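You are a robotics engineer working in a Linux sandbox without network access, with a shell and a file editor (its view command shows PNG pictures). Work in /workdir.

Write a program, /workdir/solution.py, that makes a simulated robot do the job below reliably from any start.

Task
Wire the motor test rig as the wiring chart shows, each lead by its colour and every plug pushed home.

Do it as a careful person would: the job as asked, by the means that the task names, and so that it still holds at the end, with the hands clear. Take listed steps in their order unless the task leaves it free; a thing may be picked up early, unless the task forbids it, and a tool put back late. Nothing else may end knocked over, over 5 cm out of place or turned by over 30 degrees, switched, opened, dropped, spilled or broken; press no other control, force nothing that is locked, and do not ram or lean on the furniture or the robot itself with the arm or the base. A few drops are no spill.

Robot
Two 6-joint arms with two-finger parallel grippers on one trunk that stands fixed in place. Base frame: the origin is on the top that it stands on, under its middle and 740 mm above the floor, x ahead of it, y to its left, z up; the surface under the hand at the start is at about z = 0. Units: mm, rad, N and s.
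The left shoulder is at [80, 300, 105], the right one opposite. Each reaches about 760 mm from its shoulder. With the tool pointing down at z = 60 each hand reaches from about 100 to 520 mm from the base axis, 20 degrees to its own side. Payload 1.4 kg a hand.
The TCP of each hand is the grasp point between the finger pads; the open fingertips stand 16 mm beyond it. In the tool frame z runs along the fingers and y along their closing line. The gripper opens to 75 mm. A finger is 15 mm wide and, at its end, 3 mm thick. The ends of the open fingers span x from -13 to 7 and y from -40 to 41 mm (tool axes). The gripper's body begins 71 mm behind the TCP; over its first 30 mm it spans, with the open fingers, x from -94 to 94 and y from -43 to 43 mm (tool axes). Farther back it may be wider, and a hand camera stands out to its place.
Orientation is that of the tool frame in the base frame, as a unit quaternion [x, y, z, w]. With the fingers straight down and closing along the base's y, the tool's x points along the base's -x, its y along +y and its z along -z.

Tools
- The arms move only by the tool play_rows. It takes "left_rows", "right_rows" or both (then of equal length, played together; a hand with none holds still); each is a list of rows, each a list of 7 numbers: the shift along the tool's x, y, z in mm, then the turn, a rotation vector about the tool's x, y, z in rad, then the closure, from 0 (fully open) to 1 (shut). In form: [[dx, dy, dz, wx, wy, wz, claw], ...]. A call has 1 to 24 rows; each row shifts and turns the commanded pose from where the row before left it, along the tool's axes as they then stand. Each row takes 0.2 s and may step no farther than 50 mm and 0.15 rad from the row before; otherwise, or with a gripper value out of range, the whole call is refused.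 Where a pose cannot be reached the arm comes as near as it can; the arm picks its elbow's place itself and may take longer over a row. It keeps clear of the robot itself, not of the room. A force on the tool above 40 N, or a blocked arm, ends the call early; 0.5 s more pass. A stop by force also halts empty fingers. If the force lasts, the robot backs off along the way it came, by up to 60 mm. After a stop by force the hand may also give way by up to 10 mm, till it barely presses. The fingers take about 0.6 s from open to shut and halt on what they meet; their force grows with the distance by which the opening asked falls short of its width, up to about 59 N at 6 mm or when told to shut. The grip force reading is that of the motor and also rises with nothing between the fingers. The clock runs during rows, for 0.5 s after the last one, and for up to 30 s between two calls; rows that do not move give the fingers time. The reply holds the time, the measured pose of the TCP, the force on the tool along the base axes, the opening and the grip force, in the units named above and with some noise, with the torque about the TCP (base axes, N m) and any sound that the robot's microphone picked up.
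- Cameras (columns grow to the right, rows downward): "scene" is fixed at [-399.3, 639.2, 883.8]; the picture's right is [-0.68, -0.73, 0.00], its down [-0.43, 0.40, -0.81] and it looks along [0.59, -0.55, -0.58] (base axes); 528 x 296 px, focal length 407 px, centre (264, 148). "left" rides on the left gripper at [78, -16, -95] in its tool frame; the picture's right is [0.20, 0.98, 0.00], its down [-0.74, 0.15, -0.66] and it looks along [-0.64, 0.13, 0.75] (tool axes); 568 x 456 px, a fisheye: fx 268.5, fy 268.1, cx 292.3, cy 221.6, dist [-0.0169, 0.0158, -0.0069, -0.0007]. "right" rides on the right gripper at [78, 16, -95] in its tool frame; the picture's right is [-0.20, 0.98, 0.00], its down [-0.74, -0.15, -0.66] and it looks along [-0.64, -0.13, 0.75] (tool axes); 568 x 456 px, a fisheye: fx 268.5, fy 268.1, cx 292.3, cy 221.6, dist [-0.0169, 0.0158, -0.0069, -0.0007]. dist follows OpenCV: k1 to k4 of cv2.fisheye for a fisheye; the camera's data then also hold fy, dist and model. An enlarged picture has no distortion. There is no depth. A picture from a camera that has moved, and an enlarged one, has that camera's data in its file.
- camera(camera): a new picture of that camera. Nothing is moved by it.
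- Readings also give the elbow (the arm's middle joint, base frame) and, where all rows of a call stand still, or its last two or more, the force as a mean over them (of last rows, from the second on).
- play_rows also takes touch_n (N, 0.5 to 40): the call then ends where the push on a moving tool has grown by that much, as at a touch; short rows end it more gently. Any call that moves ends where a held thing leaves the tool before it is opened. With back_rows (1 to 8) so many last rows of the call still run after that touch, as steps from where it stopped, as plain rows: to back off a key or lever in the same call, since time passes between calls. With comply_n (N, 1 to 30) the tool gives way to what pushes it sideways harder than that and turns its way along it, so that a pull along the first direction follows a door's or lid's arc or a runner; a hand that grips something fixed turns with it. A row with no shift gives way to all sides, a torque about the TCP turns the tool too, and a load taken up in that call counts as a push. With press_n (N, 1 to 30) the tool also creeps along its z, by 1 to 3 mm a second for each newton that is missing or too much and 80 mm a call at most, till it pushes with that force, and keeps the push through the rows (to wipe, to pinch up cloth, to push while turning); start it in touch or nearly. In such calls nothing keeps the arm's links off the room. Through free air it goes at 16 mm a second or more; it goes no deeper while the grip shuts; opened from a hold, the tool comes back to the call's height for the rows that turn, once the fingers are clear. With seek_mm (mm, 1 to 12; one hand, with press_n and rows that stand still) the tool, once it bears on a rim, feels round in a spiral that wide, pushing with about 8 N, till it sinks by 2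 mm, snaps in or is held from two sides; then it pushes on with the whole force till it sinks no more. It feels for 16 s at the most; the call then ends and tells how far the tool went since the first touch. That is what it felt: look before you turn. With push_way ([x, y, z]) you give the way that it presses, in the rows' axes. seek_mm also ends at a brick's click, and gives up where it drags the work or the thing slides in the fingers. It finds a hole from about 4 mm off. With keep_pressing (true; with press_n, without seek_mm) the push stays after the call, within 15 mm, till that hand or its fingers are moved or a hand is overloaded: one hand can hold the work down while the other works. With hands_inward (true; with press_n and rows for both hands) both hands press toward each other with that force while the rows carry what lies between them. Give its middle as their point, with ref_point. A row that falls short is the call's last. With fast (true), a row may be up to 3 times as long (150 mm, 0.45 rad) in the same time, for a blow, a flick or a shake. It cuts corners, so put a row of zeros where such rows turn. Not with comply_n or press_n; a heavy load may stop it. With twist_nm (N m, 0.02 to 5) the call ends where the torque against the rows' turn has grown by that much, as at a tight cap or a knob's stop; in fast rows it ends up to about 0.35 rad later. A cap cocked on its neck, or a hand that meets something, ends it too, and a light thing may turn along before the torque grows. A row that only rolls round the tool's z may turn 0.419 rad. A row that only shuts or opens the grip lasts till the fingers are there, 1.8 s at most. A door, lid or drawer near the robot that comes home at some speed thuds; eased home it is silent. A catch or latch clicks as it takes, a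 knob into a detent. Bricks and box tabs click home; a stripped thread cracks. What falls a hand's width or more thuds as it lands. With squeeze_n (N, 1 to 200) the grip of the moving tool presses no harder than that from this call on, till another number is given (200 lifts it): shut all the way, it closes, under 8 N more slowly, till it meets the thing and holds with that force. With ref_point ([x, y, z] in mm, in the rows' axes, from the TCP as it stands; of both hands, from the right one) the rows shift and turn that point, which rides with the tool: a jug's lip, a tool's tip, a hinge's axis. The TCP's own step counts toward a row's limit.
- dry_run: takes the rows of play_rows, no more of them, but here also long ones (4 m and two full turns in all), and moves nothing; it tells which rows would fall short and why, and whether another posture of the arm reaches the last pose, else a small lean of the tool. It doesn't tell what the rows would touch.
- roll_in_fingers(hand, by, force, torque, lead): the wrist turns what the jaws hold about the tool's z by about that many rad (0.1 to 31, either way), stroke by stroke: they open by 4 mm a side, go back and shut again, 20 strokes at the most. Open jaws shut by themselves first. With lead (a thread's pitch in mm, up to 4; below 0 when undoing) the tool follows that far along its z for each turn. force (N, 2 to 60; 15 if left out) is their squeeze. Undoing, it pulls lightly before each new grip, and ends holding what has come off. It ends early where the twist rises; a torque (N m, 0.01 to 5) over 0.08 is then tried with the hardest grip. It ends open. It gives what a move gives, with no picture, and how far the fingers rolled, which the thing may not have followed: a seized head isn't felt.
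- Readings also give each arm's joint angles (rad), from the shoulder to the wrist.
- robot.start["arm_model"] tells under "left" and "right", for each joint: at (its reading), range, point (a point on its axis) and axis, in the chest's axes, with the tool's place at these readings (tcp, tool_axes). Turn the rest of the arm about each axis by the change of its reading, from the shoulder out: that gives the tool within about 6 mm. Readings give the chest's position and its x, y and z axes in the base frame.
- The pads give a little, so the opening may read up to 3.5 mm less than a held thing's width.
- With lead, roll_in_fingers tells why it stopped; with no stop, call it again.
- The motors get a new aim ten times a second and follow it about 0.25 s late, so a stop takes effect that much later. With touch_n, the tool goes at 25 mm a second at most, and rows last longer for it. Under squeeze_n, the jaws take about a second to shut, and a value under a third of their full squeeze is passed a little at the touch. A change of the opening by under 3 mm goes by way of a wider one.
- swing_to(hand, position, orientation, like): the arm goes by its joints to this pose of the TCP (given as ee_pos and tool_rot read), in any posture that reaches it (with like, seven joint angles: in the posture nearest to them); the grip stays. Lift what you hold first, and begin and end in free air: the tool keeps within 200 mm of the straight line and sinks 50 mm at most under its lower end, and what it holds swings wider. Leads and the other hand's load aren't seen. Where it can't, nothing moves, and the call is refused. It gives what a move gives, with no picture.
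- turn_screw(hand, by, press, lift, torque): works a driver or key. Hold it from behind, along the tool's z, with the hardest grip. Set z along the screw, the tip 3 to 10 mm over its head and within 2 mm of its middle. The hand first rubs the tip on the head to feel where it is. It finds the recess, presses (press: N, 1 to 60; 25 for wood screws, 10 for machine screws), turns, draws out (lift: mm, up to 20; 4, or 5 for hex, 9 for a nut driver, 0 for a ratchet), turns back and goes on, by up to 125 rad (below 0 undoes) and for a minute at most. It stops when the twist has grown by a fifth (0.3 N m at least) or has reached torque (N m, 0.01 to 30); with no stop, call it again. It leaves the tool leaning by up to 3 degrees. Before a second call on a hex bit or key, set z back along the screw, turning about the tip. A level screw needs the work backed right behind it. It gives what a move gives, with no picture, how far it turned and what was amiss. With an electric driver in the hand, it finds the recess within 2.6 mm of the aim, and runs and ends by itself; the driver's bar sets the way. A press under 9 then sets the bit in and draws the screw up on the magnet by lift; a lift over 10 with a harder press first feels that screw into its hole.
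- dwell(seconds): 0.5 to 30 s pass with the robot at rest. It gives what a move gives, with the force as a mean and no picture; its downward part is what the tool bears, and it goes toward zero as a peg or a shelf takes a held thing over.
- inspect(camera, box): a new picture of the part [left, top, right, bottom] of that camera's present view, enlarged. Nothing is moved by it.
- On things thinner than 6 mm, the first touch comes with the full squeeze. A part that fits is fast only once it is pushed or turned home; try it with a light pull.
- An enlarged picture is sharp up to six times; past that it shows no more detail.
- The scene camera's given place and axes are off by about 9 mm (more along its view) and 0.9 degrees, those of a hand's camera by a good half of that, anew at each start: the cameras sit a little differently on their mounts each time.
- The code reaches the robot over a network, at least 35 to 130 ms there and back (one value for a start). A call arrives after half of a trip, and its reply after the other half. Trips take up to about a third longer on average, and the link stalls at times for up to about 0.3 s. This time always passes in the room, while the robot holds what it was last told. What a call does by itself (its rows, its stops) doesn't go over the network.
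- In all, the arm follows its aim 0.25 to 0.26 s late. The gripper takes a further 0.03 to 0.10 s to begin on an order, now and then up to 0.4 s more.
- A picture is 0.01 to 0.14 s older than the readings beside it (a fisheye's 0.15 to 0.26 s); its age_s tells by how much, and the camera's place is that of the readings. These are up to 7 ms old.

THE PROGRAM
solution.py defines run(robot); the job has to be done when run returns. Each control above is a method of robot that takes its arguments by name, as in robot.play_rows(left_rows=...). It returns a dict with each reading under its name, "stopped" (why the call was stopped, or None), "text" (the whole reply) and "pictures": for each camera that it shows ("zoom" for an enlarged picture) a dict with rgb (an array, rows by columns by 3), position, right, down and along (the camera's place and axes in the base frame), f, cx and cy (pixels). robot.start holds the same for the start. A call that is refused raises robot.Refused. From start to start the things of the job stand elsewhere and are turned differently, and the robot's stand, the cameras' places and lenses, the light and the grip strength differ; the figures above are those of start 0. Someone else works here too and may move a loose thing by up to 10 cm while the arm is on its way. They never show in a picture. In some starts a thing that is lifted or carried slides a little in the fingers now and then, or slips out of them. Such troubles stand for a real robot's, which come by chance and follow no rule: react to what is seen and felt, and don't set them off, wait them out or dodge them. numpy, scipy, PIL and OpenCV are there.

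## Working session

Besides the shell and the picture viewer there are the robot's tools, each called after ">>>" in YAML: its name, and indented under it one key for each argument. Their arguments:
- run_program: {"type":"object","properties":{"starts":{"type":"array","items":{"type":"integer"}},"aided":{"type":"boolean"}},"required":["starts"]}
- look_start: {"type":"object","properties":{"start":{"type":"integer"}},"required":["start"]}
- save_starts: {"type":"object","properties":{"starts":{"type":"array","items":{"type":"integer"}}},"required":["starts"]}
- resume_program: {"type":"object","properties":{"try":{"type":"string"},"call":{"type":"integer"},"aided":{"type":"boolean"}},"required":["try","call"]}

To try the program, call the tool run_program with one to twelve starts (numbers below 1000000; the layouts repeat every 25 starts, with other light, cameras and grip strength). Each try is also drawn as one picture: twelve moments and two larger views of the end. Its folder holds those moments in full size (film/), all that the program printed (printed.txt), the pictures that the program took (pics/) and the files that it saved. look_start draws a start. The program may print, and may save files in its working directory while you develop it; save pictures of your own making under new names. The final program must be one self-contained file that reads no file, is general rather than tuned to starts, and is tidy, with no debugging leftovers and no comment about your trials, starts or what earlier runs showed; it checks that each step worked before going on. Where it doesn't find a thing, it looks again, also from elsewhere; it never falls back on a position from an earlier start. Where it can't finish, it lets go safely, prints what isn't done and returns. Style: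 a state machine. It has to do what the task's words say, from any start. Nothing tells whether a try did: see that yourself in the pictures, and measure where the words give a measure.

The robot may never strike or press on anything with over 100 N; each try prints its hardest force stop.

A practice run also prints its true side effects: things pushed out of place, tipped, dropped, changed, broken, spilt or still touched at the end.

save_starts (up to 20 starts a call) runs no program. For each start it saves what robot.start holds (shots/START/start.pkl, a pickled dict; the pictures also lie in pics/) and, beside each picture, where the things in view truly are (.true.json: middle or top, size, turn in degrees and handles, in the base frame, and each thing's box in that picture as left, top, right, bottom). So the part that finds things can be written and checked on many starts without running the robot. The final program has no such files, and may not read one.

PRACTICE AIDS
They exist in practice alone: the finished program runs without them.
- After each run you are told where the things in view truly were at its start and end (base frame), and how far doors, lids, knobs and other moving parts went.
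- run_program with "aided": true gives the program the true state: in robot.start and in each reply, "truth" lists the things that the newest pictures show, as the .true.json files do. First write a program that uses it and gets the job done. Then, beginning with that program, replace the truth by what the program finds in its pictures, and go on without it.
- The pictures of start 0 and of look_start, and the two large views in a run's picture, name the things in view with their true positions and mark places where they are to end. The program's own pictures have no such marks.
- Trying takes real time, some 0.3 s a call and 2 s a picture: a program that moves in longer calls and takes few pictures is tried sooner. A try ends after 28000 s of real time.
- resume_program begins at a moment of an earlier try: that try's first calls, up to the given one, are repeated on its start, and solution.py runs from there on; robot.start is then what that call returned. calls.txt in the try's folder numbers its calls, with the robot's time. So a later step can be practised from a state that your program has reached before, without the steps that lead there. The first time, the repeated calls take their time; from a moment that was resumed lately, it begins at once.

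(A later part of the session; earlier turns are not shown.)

View /workdir/tmp/a.png

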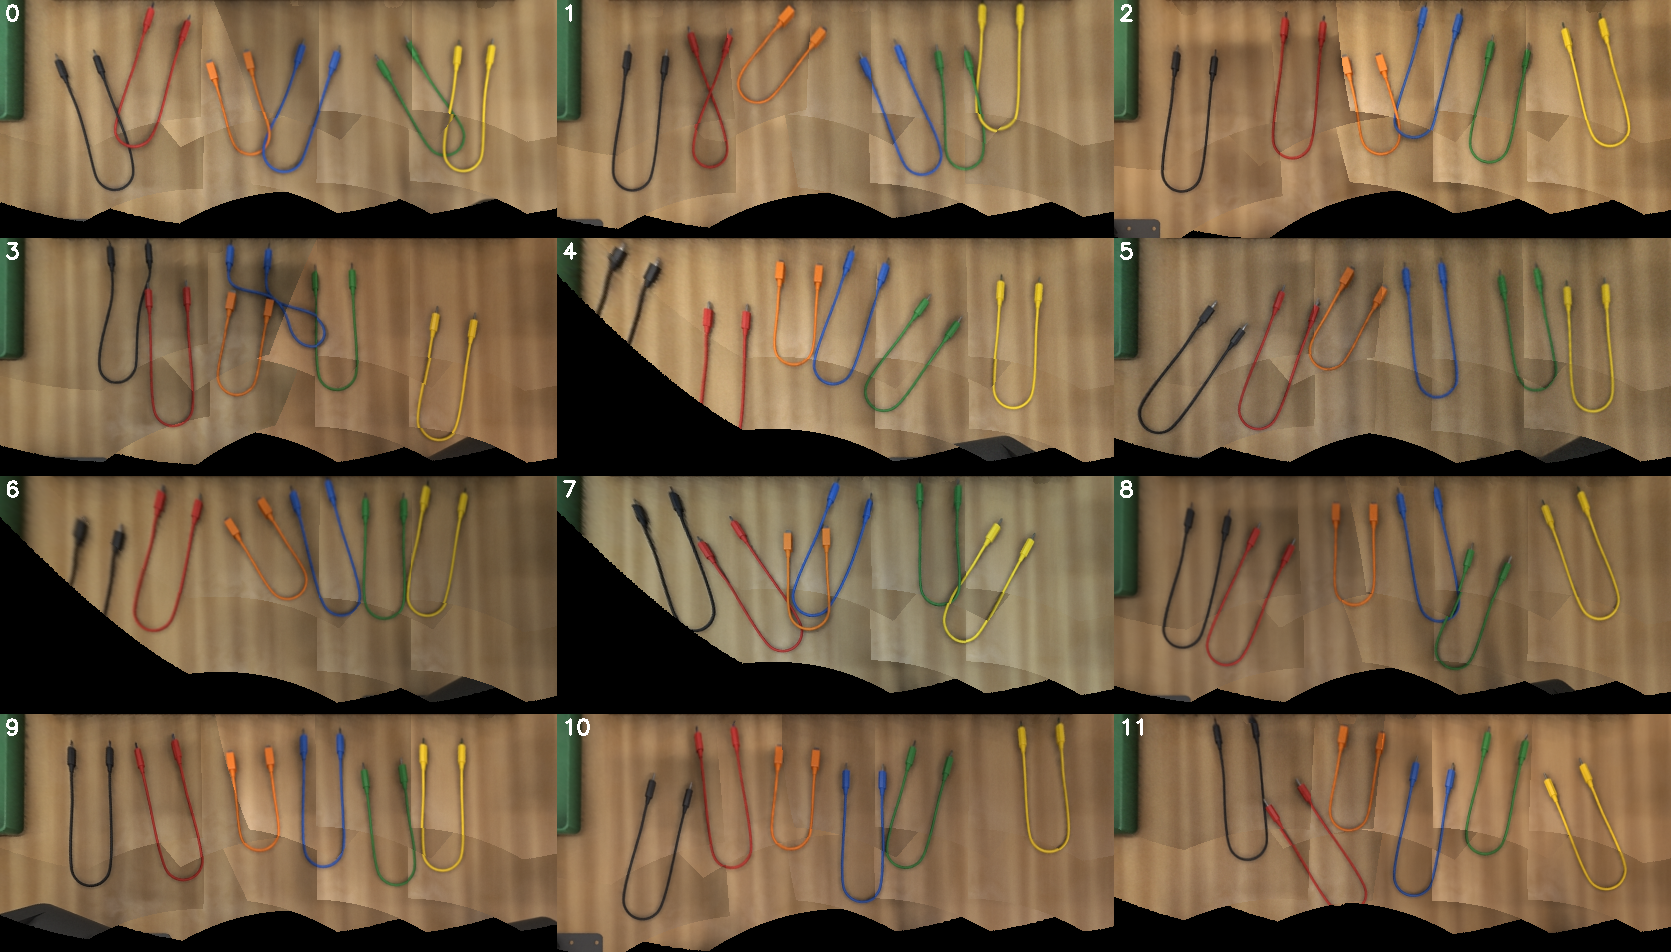

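```bash
cd /workdir; ls; ls src dev runs; wc -l src/*.py dev/*.py; cat build.sh; nproc
```

```text
__pycache__
build.sh
dev
pics
runs
shots
solution.py
src
start0
tmp
dev:
ba.py
base.py
cam.py
e1.py
e2.py
e3.py
e4.py
e5.py
e6.py
kin.py
mont.py
rec.py
rigfit.py
sheet.py
stops.py

runs:
002_start1
004_start0
005_start0
005_start12
006_start12
006_start3
006_start9
007_start0
008_start0
009_start0
010_start0
010_start7
011_start0
011_start3
011_start7
012_start25
012_start26
012_start27
012_start28
012_start29
012_start30
012_start31
012_start32
012_start33
012_start34
012_start35
012_start36

src:
a_geom.py
b_rig.py
c_plug.py
d_model.py
e_arm.py
f_plan.py
g_job.py
  184 src/a_geom.py
  180 src/b_rig.py
  175 src/c_plug.py
  101 src/d_model.py
  149 src/e_arm.py
  104 src/f_plan.py
  330 src/g_job.py
   89 dev/ba.py
   45 dev/base.py
   32 dev/cam.py
   30 dev/e1.py
   20 dev/e2.py
   28 dev/e3.py
   63 dev/e4.py
   21 dev/e5.py
    9 dev/e6.py
   35 dev/kin.py
   16 dev/mont.py
   35 dev/rec.py
  125 dev/rigfit.py
   22 dev/sheet.py
    9 dev/stops.py
 1802 total
#!/bin/bash
# build.sh [final]
cd /workdir
if [ "$1" = final ]; then cat src/[a-g]_*.py | grep -v '# dev$' > solution.py
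else cat src/[a-g]_*.py dev/rec.py $1 > solution.py; fi
python3 -m py_compile solution.py
2
```

```bash
cd /workdir; cat src/a_geom.py src/b_rig.py
```

```text
"""Wires the motor test rig: every lead by its colour, every plug pushed home.

All work is done in the rig's own frame (origin on the table under the supply's + jack, x into the
front faces, y to the left, z up).  Each hand camera finds that frame from the jacks, and a Kalman
filter learns from those pictures how the arm's readings differ from where the hand truly is.
"""
import copy
import functools

import cv2
import numpy as np
from scipy.spatial.transform import Rotation

HANDS = ("left", "right")
X, Y, Z = np.eye(3)


# ---------------------------------------------------------------- geometry

def turn(v):
    """Rotation matrix of a rotation vector."""
    return cv2.Rodrigues(np.asarray(v, float).reshape(3, 1))[0]


def turn_vector(R):
    return Rotation.from_matrix(R).as_rotvec()


def unit(v):
    v = np.asarray(v, float)
    return v / np.maximum(np.linalg.norm(v, axis=-1, keepdims=True), 1e-9)


def wrap(angle):
    return (angle + np.pi) % (2 * np.pi) - np.pi


class Pose:
    """A rigid placement: axes R (as columns) and origin p."""

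    def __init__(self, p=(0, 0, 0), R=None):
        self.p = np.array(p, float)
        self.R = np.eye(3) if R is None else R

    def __mul__(self, other):
        return Pose(self.p + self.R @ other.p, self.R @ other.R)

    def __call__(self, points):
        return np.asarray(points, float) @ self.R.T + self.p

    def inv(self):
        return Pose(-self.p @ self.R, self.R.T)

    def shifted(self, shift):
        return Pose(self.p + shift, self.R)

    def nudged(self, d):
        """Shifted by d[:3] and turned about its own origin by d[3:], both in the outer axes."""
        return Pose(self.p + d[:3], turn(d[3:]) @ self.R)

    def minus(self, other):
        """The nudge that takes other to this pose."""
        return np.r_[self.p - other.p, turn_vector(self.R @ other.R.T)]

    @property
    def heading(self):
        return np.arctan2(self.R[1, 0], self.R[0, 0])


def hand_pose(p, yaw=0.0, pitch=25.0):
    """Tool pose with the fingers down, leaning forward by pitch and heading along yaw (degrees)."""
    return Pose(p, turn(np.radians(yaw) * Z) @ turn(np.radians(180 - pitch) * Y))


def filled(corners, count=7):
    """Points on all the lines between the corners of a convex part."""
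    first, second = np.triu_indices(len(corners), 1)
    return np.linspace(corners[first], corners[second], count).reshape(-1, 3)


def jacobian(f, steps):
    """f(0) and its derivative, by differences."""
    at_zero = f(np.zeros(len(steps)))
    return at_zero, np.array([(f(d) - at_zero) / d.sum() for d in np.diag(steps)]).T


POSE_STEPS = [0.05] * 3 + [2e-4] * 3


class Chain:
    """Kinematics of one arm, in the base frame."""

    def __init__(self, model, chest):
        self.joints = [i for i, (low, high) in enumerate(model["range"]) if high > low]
        self.home = np.array(model["at"], float)[self.joints]
        self.limits = np.array(model["range"], float)[self.joints]
        self.points = np.array(model["point"], float)[self.joints] + chest
        self.axes = unit(np.array(model["axis"], float)[self.joints])
        self.tool = Pose(np.add(model["tcp"], chest), Rotation.from_matrix(np.transpose(model["tool_axes"])).as_matrix())

    def forward(self, q):
        """The tool's pose and its Jacobian."""
        link, axes, points = Pose(), [], []
        for axis, point, angle in zip(self.axes, self.points, q - self.home):
            axes.append(link.R @ axis)
            points.append(link(point))
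            R = turn(axis * angle)
            link = link * Pose(point - R @ point, R)
        tool = link * self.tool
        return tool, np.hstack([np.cross(axes, tool.p - np.array(points)), axes]).T

    def inverse(self, goal, q=None, margin=0.0):
        """Joint angles for a pose, and how far they miss it."""
        q = self.home if q is None else q
        scale = np.array([1, 1, 1, 200, 200, 200.0])
        for _ in range(60):
            tool, J = self.forward(q)
            miss = goal.minus(tool) * scale
            if np.linalg.norm(miss) < 0.02:
                break
            J = J * scale[:, None]
            step = np.linalg.solve(J.T @ J + 25 * np.eye(len(q)), J.T @ miss)
            step *= min(1, 0.3 / max(np.abs(step).max(), 1e-9))
            q = np.clip(q + step, self.limits[:, 0] + margin, self.limits[:, 1] - margin)
        return q, np.linalg.norm(miss)


# ---------------------------------------------------------------- pictures

def sample(image, pixels):
    pixels = np.atleast_2d(pixels).astype(np.float32)
    grid = pixels if pixels.ndim == 3 else pixels[:, None]
    values = cv2.remap(image, grid[..., 0], grid[..., 1], cv2.INTER_LINEAR, borderMode=cv2.BORDER_CONSTANT)
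    return values if pixels.ndim == 3 else values[:, 0]


class View:
    """A picture with its lens."""

    def __init__(self, picture):
        self.image = cv2.GaussianBlur(np.asarray(picture["rgb"], np.float32), (0, 0), 0.7)
        self.focal = np.array([picture["f"], picture.get("fy", picture["f"])], float)
        self.centre = np.array([picture["cx"], picture["cy"]], float) - 0.5
        self.dist = picture.get("dist")
        axes = np.transpose([picture["right"], picture["down"], picture["along"]])
        self.as_read = Pose(picture["position"], Rotation.from_matrix(axes).as_matrix())
        rows, columns = np.indices(self.image.shape[:2])
        clear = np.pad(np.ones(np.subtract(rows.shape, 4), bool), 2)
        if self.dist is not None:
            clear &= np.hypot(columns - self.centre[0], rows - self.centre[1]) < self.focal[0]
        self.clear = clear.astype(np.float32)

    def pixel(self, points):
        """Where points given in the camera's axes show."""
        points = np.asarray(points, float)
        if self.dist is None:
            return points[..., :2] / np.maximum(points[..., 2:], 1e-3) * self.focal + self.centre
        r = np.maximum(np.linalg.norm(points[..., :2], axis=-1), 1e-9)
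        angle = np.arctan2(r, points[..., 2])
        bent = angle * np.polyval([*self.dist[::-1], 1], angle ** 2)
        return points[..., :2] * (bent / r)[..., None] * self.focal + self.centre

    def shows(self, points):
        return (points[..., 2] > 15) & (sample(self.clear, self.pixel(points)) > 0.99)

    def without(self, parts, margin):
        """The same picture with these convex parts (camera axes) and a margin in mm around them left out."""
        hidden = np.zeros(self.clear.shape, np.uint8)
        for part in parts:
            points = filled(part)
            if (points[:, 2] > 5).any():
                pixels = np.clip(self.pixel(points[points[:, 2] > 5]), -5000, 5000)
                cv2.fillConvexPoly(hidden, cv2.convexHull(pixels.round().astype(np.int32)), 1)
        view = copy.copy(self)
        view.clear = self.clear * (cv2.distanceTransform(1 - hidden, cv2.DIST_L2, 3) > margin * self.focal[0] / 120)
        return view

    def across(self, points, normals, tangents):
        """For points on edges: their pixels, the edges' normals in the picture, and pixels per mm along those."""
        pixels = self.pixel(points)
        along = unit(self.pixel(points + 0.2 * tangents) - pixels)
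        normal = np.c_[-along[:, 1], along[:, 0]]
        scale = ((self.pixel(points + 0.2 * normals) - pixels) * normal).sum(1) / 0.2
        return pixels, normal * np.sign(scale)[:, None], np.abs(scale)


# ---------------------------------------------------------------- the rig

JACK_HEIGHT = 46.0
JACKS = {  # distance to the right of the first jack, kind, paint of its box
    "supply +": (0, "red", "black"), "supply -": (40, "black", "black"),
    "tester OUT": (127.5, "slot", "blue"), "controller IN": (218, "slot", "grey"),
    "controller +": (266, "red", "grey"), "controller -": (306, "black", "grey"),
    "controller A": (372, "gold", "grey"), "controller B": (412, "gold", "grey"),
    "controller C": (452, "gold", "grey"),
    "motor 1": (570, "gold", "green"), "motor 2": (610, "gold", "green"), "motor 3": (650, "gold", "green"),
}
BOXES = [(-34, 76, 92.5, "black"), (90.5, 165, 82.5, "blue"), (190, 480, 82.5, "grey"), (540, 680, 82.5, "green")]
BOARD_ENDS = (-46, 693)
PAINT = {name: np.array(rgb, float) for name, rgb in dict(
    red=(150, 42, 28), black=(48, 45, 45), gold=(180, 145, 70), slot=(190, 185, 178), blue=(45, 68, 135),
    grey=(128, 126, 130), green=(40, 90, 55), hole=(40, 36, 30), board=(85, 58, 38), wood=(140, 108, 72)).items()}


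def jack_point(name):
    return np.array([0, -JACKS[name][0], JACK_HEIGHT])


def rig_edges():
    """Points on the edges of the rig's front: place, normal, tangent, paint inside and outside, room, doubt."""
    edges = []

    def add(y, z, ny, nz, inside, outside, room, doubt=0.1, x=0):
        edges.append((x, y, z, 0, ny, nz, 0, -nz, ny, *PAINT[inside], *PAINT[outside], room, doubt))

    def oblong(y, z, half_y, half_z, inside, outside, room, count):
        upright = max(1, round(count * half_z / half_y))
        for side in (-1, 1):
            for t in (np.arange(count) + 0.5) / count * 1.5 - 0.75:
                add(y + t * half_y, z + side * half_z, 0, side, inside, outside, room)
            for t in (np.arange(upright) + 0.5) / upright * 1.5 - 0.75:
                add(y + side * half_y, z + t * half_z, side, 0, inside, outside, room)

    for s, kind, box in JACKS.values():
        if kind == "slot":
            oblong(-s, JACK_HEIGHT, 10.1, 10.1, "slot", box, 2.5, 7)
            oblong(-s, JACK_HEIGHT, 4.85, 1.9, "hole", "slot", 1.8, 4)
        elif kind != box:
            for a in np.arange(28) * np.pi / 14:
                add(-s + 9.05 * np.cos(a), JACK_HEIGHT + 9.05 * np.sin(a), np.cos(a), np.sin(a), kind, box, 2.5)
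        if kind == "black":
            oblong(-s + 0.35, JACK_HEIGHT + 23.2, 3.85, 1.85, "slot", box, 1.8, 4)
    for first, last, _, paint in BOXES:
        for s in np.arange(first + 5, last - 4, 7.0):
            add(-s, 13.5, 0, -1, paint, "board", 2.5, 0.35, x=-0.55)
    for s in np.arange(BOARD_ENDS[0] + 6, BOARD_ENDS[1] - 3, 9.0):
        add(-s, 0.4, 0, -1, "board", "wood", 4, 0.45, x=2.4)
    return np.array(edges)


RIG_EDGES = rig_edges()


def match_rig_edges(view, camera, reach):
    """Looks up to reach mm to either side of each edge point for its change of paint."""
    edges = RIG_EDGES[view.shows(camera.inv()(RIG_EDGES[:, :3]))]
    if not len(edges):
        return None
    pixels, normal, scale = view.across(camera.inv()(edges[:, :3]), edges[:, 3:6] @ camera.R, edges[:, 6:9] @ camera.R)
    inside, outside, room = edges[:, 9:12], edges[:, 12:15], edges[:, 15]
    side = np.clip(0.6 * room * scale, 1.3, 4.0)[:, None]
    span = np.clip(reach * scale, 1.5, 40)
    steps = np.linspace(-1, 1, int(np.clip(4 * np.percentile(span, 80), 9, 61)) | 1)
    offsets = span[:, None] * steps

    def read(image, extra):
        return sample(image, pixels[:, None] + (offsets + extra)[..., None] * normal[:, None])

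    wanted = np.log(inside + 10) - np.log(outside + 10)
    seen = np.log(read(view.image, -side) + 10) - np.log(read(view.image, side) + 10)
    strength = np.linalg.norm(seen, axis=2) / np.linalg.norm(wanted, axis=1)[:, None]
    alike = ((unit(seen) * unit(wanted)[:, None]).sum(2) > 0.8) & (strength > 0.3) & (strength < 2.2)
    alike &= np.minimum(read(view.clear, -side), read(view.clear, side)) > 0.99
    slope = ((read(view.image, -0.8) - read(view.image, 0.8)) * unit(inside - outside)[:, None]).sum(2)
    peak = np.pad((slope[:, 1:-1] >= slope[:, :-2]) & (slope[:, 1:-1] > slope[:, 2:]), ((0, 0), (1, 1)))
    score = np.where(peak & alike, slope * (1 - 0.5 * steps ** 2), 0)
    row, best = np.arange(len(edges)), np.clip(score.argmax(1), 1, len(steps) - 2)
    before, at, after = (slope[row, best + k] for k in (-1, 0, 1))
    between = np.clip(0.5 * (before - after) / np.minimum(before - 2 * at + after, -1e-6), -0.5, 0.5)
    found = pixels + (offsets[row, best] + between * span * (steps[1] - steps[0]))[:, None] * normal
    good = (score.max(1) > 2) & (scale * room > 0.9)
    return (view, edges[good], found[good], normal[good], scale[good]) if good.any() else None


def fit_rig(views, guess, spread, reaches):
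    """The camera's pose in the rig frame: its nudge from the guess, the pictures' weight, and the jack points that fit."""
    nudge, prior = np.zeros(6), np.linalg.inv(spread)
    for reach in reaches:
        matches = [m for m in (match_rig_edges(view, guess.nudged(nudge), reach) for view in views) if m]
        if not matches:
            return nudge, np.zeros((6, 6)), 0
        doubt = np.concatenate([m[1][:, 16] for m in matches])
        scale = np.concatenate([m[4] for m in matches])
        sigma = np.hypot(0.3, doubt * scale)

        def misses(d):
            into_camera = guess.nudged(nudge + d).inv()
            return np.concatenate([((view.pixel(into_camera(edges[:, :3])) - found) * normal).sum(1)
                                   for view, edges, found, normal, _ in matches])

        miss, J = jacobian(misses, POSE_STEPS)
        step = np.zeros(6)
        for slack in np.geomspace(reach, reach / 6, 8):
            trust = 1 / (1 + (miss + J @ step) ** 2 / ((1.5 * sigma) ** 2 + (0.5 * slack * scale) ** 2)) ** 2
            weights = trust / (2 * sigma) ** 2
            weight = J.T @ (weights[:, None] * J)
            step = np.linalg.solve(weight + prior, -J.T @ (weights * miss) - prior @ nudge)
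        nudge = nudge + step
    return nudge, weight, int(((np.abs(miss + J @ step) < 2 * sigma) & (doubt < 0.2)).sum())


def spot_jacks(view, distance):
    """Rays (camera axes) and scores of what looks like each kind of jack on an upright plane ahead."""
    camera = view.as_read
    ys, zs = camera.p[1] + np.arange(480, -480, -1.0), np.arange(150, -50, -1.0)
    plane = np.stack(np.broadcast_arrays(distance, ys[None], zs[:, None]), -1)
    front = np.log(sample(view.image, view.pixel(camera.inv()(plane))) + 20)
    spots = {}
    for kind, box in {(kind, box) for _, kind, box in JACKS.values() if kind != box}:
        score = 0
        for size in (0.85, 1, 1.18):
            v, u = np.abs(np.mgrid[-15:16, -15:16]) / size
            pattern = np.tile(PAINT[box], (31, 31, 1))
            pattern[np.maximum(u, v) < 10 if kind == "slot" else np.hypot(u, v) < 9] = PAINT[kind]
            hole = (u < 4.8) & (v < 1.9) if kind == "slot" else np.hypot(u, v) < 2.2
            pattern[hole] = PAINT["grey" if kind == "black" else "hole"]
            pattern = np.log(cv2.GaussianBlur(pattern.astype(np.float32), (0, 0), 1.1) + 20)
            score = np.maximum(score, cv2.matchTemplate(front, pattern, cv2.TM_CCOEFF_NORMED))
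        rows, columns = np.nonzero((score > 0.6) & (score == cv2.dilate(score, np.ones((15, 15)))))
        best = np.argsort(-score[rows, columns])[:6]
        rows, columns = rows[best], columns[best]
        spots[kind, box] = list(zip(unit(camera.inv()(plane[rows + 15, columns + 15])), score[rows, columns]))
    return spots


def search_rig(view):
    """The camera's pose in the rig frame with nothing known beforehand, or None."""
    read, best_score, best = view.as_read, 0, None
    for distance in (450.0, 530.0, 380.0):
        spots = spot_jacks(view, distance)
        pairs = [(number, jack_point(name), *spot) for number, (name, (_, kind, box)) in enumerate(JACKS.items())
                 for spot in spots.get((kind, box), [])]
        if len(pairs) < 4:
            continue
        numbers, points, rays, scores = map(np.array, zip(*pairs))
        flat = rays @ read.R.T
        flat /= np.hypot(flat[:, 0], flat[:, 2])[:, None]
        prior = np.diag(1 / np.array([40, 400, 8, 0.07, 0.07, 0.07]) ** 2)
        for i, j in np.ndindex(len(pairs), len(pairs)):
            apart = points[i, 1] - points[j, 1]
            if not 30 < apart < 270 or flat[i, 1] <= flat[j, 1]:
                continue
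            a, b = flat[[i, j]] * apart / (flat[i, 1] - flat[j, 1])
            if abs(read.p[0] + a[0] - distance) > 70 or abs(read.p[2] + a[2] - JACK_HEIGHT) > 50 \
                    or abs(a[2] - b[2]) > 0.15 * apart + 2:
                continue
            guess, nudge, chosen = Pose([-a[0], points[i, 1] - a[1], read.p[2]], read.R), np.zeros(6), [i, j]

            def misses(d):
                return (unit(guess.nudged(nudge + d).inv()(points)) - rays) / 0.004

            for limit in (10, 6, 4, 2.5):
                miss, J = jacobian(lambda d: misses(d)[chosen].ravel(), POSE_STEPS)
                nudge = nudge - np.linalg.solve(J.T @ J + prior, J.T @ miss + prior @ nudge)
                off = np.linalg.norm(misses(0), axis=1)
                chosen = [min(np.flatnonzero(numbers == n), key=off.__getitem__) for n in set(numbers[off < limit])]
                if len(chosen) < 2:
                    break
            score = scores[chosen].sum() - 0.05 * nudge @ prior @ nudge
            if len(chosen) >= 4 and score > best_score:
                best_score, best = score, guess.nudged(nudge)
        if best:
            return best
    return None
```

```bash
cd /workdir; cat src/c_plug.py src/d_model.py
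```

```text
# ---------------------------------------------------------------- the plugs

TINTS = {  # (log R/G, log B/G) of each lead, less that of the table
    "red": (0.85, 0.17), "orange": (0.37, -0.45), "yellow": (-0.03, -0.8),
    "green": (-0.75, -0.25), "blue": (-0.6, 0.83), "black": (-0.17, 0.28),
}


class Shape:
    """A kind of plug.  Its frame sits in the body's front face, x along the pin, z up."""

    def __init__(self, section, body, pin, boot):
        self.body, self.pin, self.boot = body, pin, boot
        self.half = np.max(section)
        circle = np.array([(np.cos(a), np.sin(a)) for a in np.arange(12) * np.pi / 6])
        self.parts = [np.array([(x, y, z) for x, ring in rings for y, z in ring]) for rings in (
            [(0, section), (-body, section)],
            [(-body, 4.0 * circle), (-body - boot, 3.0 * circle)],
            [(-body - boot, 2.2 * circle), (-body - boot - 30, 6 * circle)])]


def section(half, flat):
    return np.array([(a * y, b * z) for y, z in ((half, flat), (flat, half)) for a in (-1, 1) for b in (-1, 1)])


BANANA = Shape(section(5.5, 2.28), body=25.8, pin=14.0, boot=10.0)
BLADE = Shape(section(6.0, 5.2), body=24.7, pin=7.0, boot=10.0)


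def shape_of(colour):
    return BLADE if colour == "orange" else BANANA


def tint_of(rgb):
    """Log R/G, log B/G and log brightness."""
    level = np.log(rgb + 8)
    return np.stack([level[..., 0] - level[..., 1], level[..., 2] - level[..., 1], level.mean(-1)], -1)


def colour_mask(view, colour):
    """1 where the picture has a lead's colour."""
    tint = tint_of(view.image) - view.wood
    hue, level = tint[..., :2], tint[..., 2]
    if colour == "black":
        mask = (np.linalg.norm(hue - TINTS["black"], axis=-1) < 0.22) & (level < -0.25)
    else:
        names = [name for name in TINTS if name != "black"]
        share = hue @ unit([TINTS[name] for name in names]).T
        own = share[..., names.index(colour)]
        mask = (own >= share.max(-1)) & (own > (0.55 if colour == "blue" else 0.42) * np.hypot(*TINTS[colour]))
    return cv2.GaussianBlur(mask.astype(np.float32), (0, 0), 0.6)


def lying(x, y, heading, shape):
    return Pose([x, y, shape.half], turn(heading * Z))


def spot_plugs(view, colour):
    """Rough poses and scores of what looks like a plug of this colour on the table, the best first."""
    shape, mask, into_camera = shape_of(colour), colour_mask(view, colour) * view.clear, view.camera.inv()
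    xs, ys = np.arange(-380, -6, 1.0), view.camera.p[1] + np.arange(-420, 420, 1.0)
    table = np.stack(np.broadcast_arrays(xs[:, None], ys[None], shape.half), -1)
    flat = sample(mask, view.pixel(into_camera(table))) > 0.5
    flat &= unit(view.camera.p - table)[..., 2] > 0.3
    depth = cv2.distanceTransform(flat.astype(np.uint8), cv2.DIST_L2, 3)
    ridge = (depth > 2.5) & (depth < 16) & (depth > cv2.dilate(depth, np.ones((5, 5))) - 1.5)
    middles = table[::2, ::2][ridge[::2, ::2]]
    middles = middles[::len(middles) // 2500 + 1]
    if not len(middles):
        return []
    end, side = shape.body / 2, shape.half
    groups = [[(a, b) for a in np.linspace(3 - end, end - 3, 5) for b in (1.8 - side, 0, side - 1.8)],
              [(a, b) for a in np.linspace(3 - end, end - 3, 4) for b in (-side - 3, side + 3)],
              [(a, b) for a in (0, 3) for b in (-3.5, -1.5, 1.5, 3.5)],
              [(-end - a, 0) for a in (6, 10, 14, 18)],
              [(-end - a, b) for a in (12, 16) for b in (-5, 5)]]
    offsets, ends = np.concatenate(groups), np.cumsum([len(group) for group in groups])
    sight, headings, scores = unit(middles - view.camera.p), np.arange(48) * np.pi / 24, []
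    for heading in headings:
        axis = turn(heading * Z) @ X
        sideways = np.cross(axis, sight)
        along = np.tile(offsets[:, 0], (len(middles), 1))
        along[:, ends[1]:ends[2]] += (end + 2.5 + side * np.abs(sight @ axis) / np.linalg.norm(sideways, axis=1))[:, None]
        points = middles[:, None] + along[..., None] * axis + offsets[:, 1, None] * unit(sideways)[:, None]
        seen = np.split(sample(mask, view.pixel(into_camera(points))), ends[:-1], axis=1)
        body, flank, front, boot, waist = (group.mean(1) for group in seen)
        scores.append(body * (1 - flank) * (1 - front) * (0.5 + 0.5 * boot) * (1 - 0.6 * waist))
    scores = np.array(scores)
    best, found = scores.max(0), []
    while len(found) < 5 and best.max() > 0.4:
        i = best.argmax()
        plug = lying(*middles[i, :2], headings[scores[:, i].argmax()], shape) * Pose(end * X)
        found.append((plug, best[i]))
        best[(np.abs(plug.inv()(middles) + end * X)[:, :2] < (end + 8, side + 3)).all(1)] = 0
    return found


def outline(shape, eye):
    """Points on the plug's outline as seen from eye (plug frame): place, outward normal, tangent."""
    axes = np.linalg.svd(-(eye + shape.body / 2 * X)[None])[2]

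    def flat(points):
        seen = (points - eye) @ axes.T
        return (seen[:, 1:] / np.abs(seen[:, :1]) * 100).astype(np.float32)

    hulls = [part[cv2.convexHull(flat(part), returnPoints=False)[:, 0]] for part in shape.parts]
    rims, rows = [flat(hull) for hull in hulls], []
    for k, hull in enumerate(hulls[:2]):
        for a, b in zip(hull, np.roll(hull, -1, 0)):
            tangent = unit(b - a)
            normal = unit(np.cross(tangent, a - eye))
            normal *= np.sign(normal @ (a - hull.mean(0)))
            count = int(np.linalg.norm(np.cross(b - a, unit(a - eye))) / 0.9)
            for t in (np.arange(count) + 1) / (count + 1):
                point = a + t * (b - a)
                beside = flat((point + 0.8 * normal)[None])[0].tolist()
                if all(cv2.pointPolygonTest(rim, beside, False) < 0 for j, rim in enumerate(rims) if j != k):
                    rows.append((point, normal, tangent))
    return np.array(rows).transpose(1, 0, 2)


def match_outline(view, mask, in_camera, shape, reach):
    """Looks up to reach mm to either side of each outline point for the end of the plug's colour."""
    points, normals, tangents = outline(shape, in_camera.inv().p)
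    pixels, normal, scale = view.across(in_camera(points), normals @ in_camera.R.T, tangents @ in_camera.R.T)
    offsets = (reach * scale + 2)[:, None] * np.linspace(-1, 1, 61)
    lines = pixels[:, None] + offsets[..., None] * normal[:, None]
    level, clear = sample(mask, lines), sample(view.clear, lines) > 0.99
    falls = (level[:, :-1] >= 0.5) & (level[:, 1:] < 0.5) & clear[:, :-1] & clear[:, 1:]
    row, best = np.arange(len(points)), np.where(falls, np.abs(offsets[:, 1:]), np.inf).argmin(1)
    between = (level[row, best] - 0.5) / np.maximum(level[row, best] - level[row, best + 1], 1e-6)
    found = pixels + (offsets[row, best] + between * (offsets[:, 1] - offsets[:, 0]))[:, None] * normal
    good = falls.any(1)
    return points[good], found[good], normal[good], scale[good], int(clear[:, 30].sum())


def fit_plug(sights, colour, guess, sigma, reaches=(4, 2.5, 1.5, 1.0)):
    """Fits a plug to pictures, each with its camera's pose.  sigma tells how far (plug axes) it may be from the guess.

    Gives the pose, the share of the outline in view that fits, and the number of points that do.
    """
    shape, nudge, prior = shape_of(colour), np.zeros(6), np.diag(1 / np.square(sigma))
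    masks = [colour_mask(view, colour) for view, _ in sights]

    def placed(d=0):
        return guess * Pose().nudged(nudge + d)

    for reach in reaches:
        matches = [match_outline(view, mask, camera.inv() * placed(), shape, reach)
                   for (view, camera), mask in zip(sights, masks)]

        def misses(d):
            return np.concatenate([((view.pixel((camera.inv() * placed(d))(points)) - found) * normal).sum(1) / scale
                                   for (view, camera), (points, found, normal, scale, _) in zip(sights, matches)])

        miss, J = jacobian(misses, POSE_STEPS)
        doubt = np.hypot(0.25, 0.5 / np.concatenate([match[3] for match in matches]))
        step = np.zeros(6)
        for slack in np.geomspace(reach, reach / 4, 6):
            weights = 1 / (1 + (miss + J @ step) ** 2 / (doubt ** 2 + slack ** 2)) ** 2 / (1.5 * doubt) ** 2
            step = np.linalg.solve(J.T @ (weights[:, None] * J) + prior, -J.T @ (weights * miss) - prior @ nudge)
        nudge = nudge + step
    fitting = int((np.abs(miss + J @ step) < 2 * doubt).sum())
    return placed(), fitting / max(1, sum(match[4] for match in matches)), fitting


def table_tint(view):
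    """The tint of the bare table in front of the rig, or None if too little of it shows."""
    xs, ys = np.meshgrid(np.arange(-260, -15, 6.0), view.camera.p[1] + np.arange(-150, 150, 6.0))
    points = view.camera.inv()(np.c_[xs.ravel(), ys.ravel(), np.zeros(xs.size)])
    tints = tint_of(sample(view.image, view.pixel(points))[view.shows(points)])
    tints = tints[(tints[:, 0] > 0) & (tints[:, 0] < 0.45) & (tints[:, 1] < -0.05) & (tints[:, 1] > -0.6)]
    return np.median(tints, 0) if len(tints) > 60 else None


# ---------------------------------------------------------------- where a hand truly is

MIN_EDGE_POINTS = 25


class HandModel:
    """Kalman filter over the rig's place, the joints' offsets and sag, the camera's seat, and a local rest."""

    RIG, OFFSETS, SAG, SEAT, LOCAL = slice(0, 3), slice(3, 9), slice(9, 12), slice(12, 18), slice(18, 24)
    LOCAL_SPREAD = np.diag(np.array([1.2] * 3 + [0.005] * 3) ** 2)
    PLAY = np.diag(np.array([0.4] * 3 + [0.0015] * 3) ** 2)
    RIG_SPREAD = np.array([100, 100, 0.2])
    STEPS = [0.05, 0.05, 1e-4] + [1e-4] * 9 + POSE_STEPS * 2

    def __init__(self, chain, nominal_seat):
        self.chain, self.nominal_seat = chain, nominal_seat
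        self.state = np.zeros(24)
        self.state[self.SAG] = np.radians([-0.7, -1.4, -0.3])
        sigma = np.r_[self.RIG_SPREAD, [0.05] * 6, [0.009] * 3, [4.0] * 3, [0.011] * 3, np.zeros(6)]
        self.spread = np.diag(sigma ** 2)
        self.spread[self.LOCAL, self.LOCAL] = self.LOCAL_SPREAD
        self.last_look = None

    def tool(self, read, q, d=0):
        """The tool in the rig frame, from its pose and joint angles as read."""
        state = self.state + d
        nominal, J = self.chain.forward(q)
        bent = q + state[self.OFFSETS]
        bent[1:4] += state[self.SAG] * J[2, 1:4] / 400
        rig = Pose([state[0], state[1], 0], turn(state[2] * Z))
        return (rig.inv() * self.chain.forward(bent)[0] * nominal.inv() * read).nudged(state[self.LOCAL])

    def seat(self, d=0):
        """The camera in the tool frame."""
        return self.nominal_seat.nudged((self.state + d)[self.SEAT])

    def reading_for(self, goal, q=None, margin=0.0):
        """The pose and joint angles that will be read with the tool at goal, and by how much the arm falls short."""
        read = Pose([self.state[0], self.state[1], 0], turn(self.state[2] * Z)) * goal
        for _ in range(3):
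            q, _ = self.chain.inverse(read, q, margin)
            read = read * self.tool(read, q).inv() * goal
        return (read, *self.chain.inverse(read, q, margin))

    def travel(self, read):
        """Forgets the local rest as the hand gets away from where it last looked."""
        if self.last_look is not None:
            way = read.minus(self.last_look)
            way = np.linalg.norm(way[:3]) + 200 * np.linalg.norm(way[3:])
            keep = np.exp(-way / 400)
            self.state[self.LOCAL] *= keep
            self.spread[self.LOCAL] *= keep
            self.spread[:, self.LOCAL] *= keep
            self.spread[self.LOCAL, self.LOCAL] += (1 - keep ** 2) * self.LOCAL_SPREAD + min(1, 0.2 + way / 5) * self.PLAY
        self.last_look = read

    def learn(self, misses, weight, rounds=3):
        """Takes in a measurement: misses(d) is what the state, changed by d, leaves unexplained."""
        change, prior = np.zeros(len(self.state)), np.linalg.inv(self.spread)
        for _ in range(rounds):
            miss, J = jacobian(lambda d: misses(change + d), self.STEPS)
            spread = np.linalg.inv(prior + J.T @ weight @ J)
            change = change - spread @ (J.T @ weight @ miss + prior @ change)
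        self.state, self.spread = self.state + change, (spread + spread.T) / 2

    def place_rig(self, place):
        """Starts afresh from a rough place of the rig in the base frame."""
        self.state[self.RIG] = place
        self.spread[self.RIG], self.spread[:, self.RIG] = 0, 0
        self.spread[self.RIG, self.RIG] = np.diag(self.RIG_SPREAD ** 2)

    def follow(self, views, q, afresh=False):
        """Learns from the jacks in pictures from one place and tells how many of their edge points fit."""
        view = views[0]
        read = view.as_read * self.nominal_seat.inv()
        self.travel(read)

        def camera(d=0):
            return self.tool(read, q, d) * self.seat(d)

        if afresh:
            guess = search_rig(view)
            if guess is None:
                return 0
            heading = (view.as_read * guess.inv()).heading
            self.place_rig([*(view.as_read.p - turn(heading * Z) @ guess.p)[:2], heading])
            spread, reaches = np.diag(np.array([6] * 3 + [0.03] * 3) ** 2), (4, 2, 1.2)
        else:
            guess = camera()
            J = jacobian(lambda d: camera(d).minus(guess), self.STEPS)[1]
            spread = 4 * J @ self.spread @ J.T
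            vague = np.sqrt(np.trace(spread[:3, :3]) + 200 ** 2 * np.trace(spread[3:, 3:]))
            reaches = np.geomspace(np.clip(0.7 * vague, 3, 12), 1.2, 4)
        nudge, weight, fitting = fit_rig(views, guess, spread, reaches)
        if fitting >= MIN_EDGE_POINTS:
            seen, pull = guess.nudged(nudge), np.linalg.solve(spread, nudge)
            beyond = np.linalg.solve(weight + 1e-6 * np.linalg.inv(spread), pull)
            self.learn(lambda d: camera(d).minus(seen) - beyond, weight)
        return fitting
```

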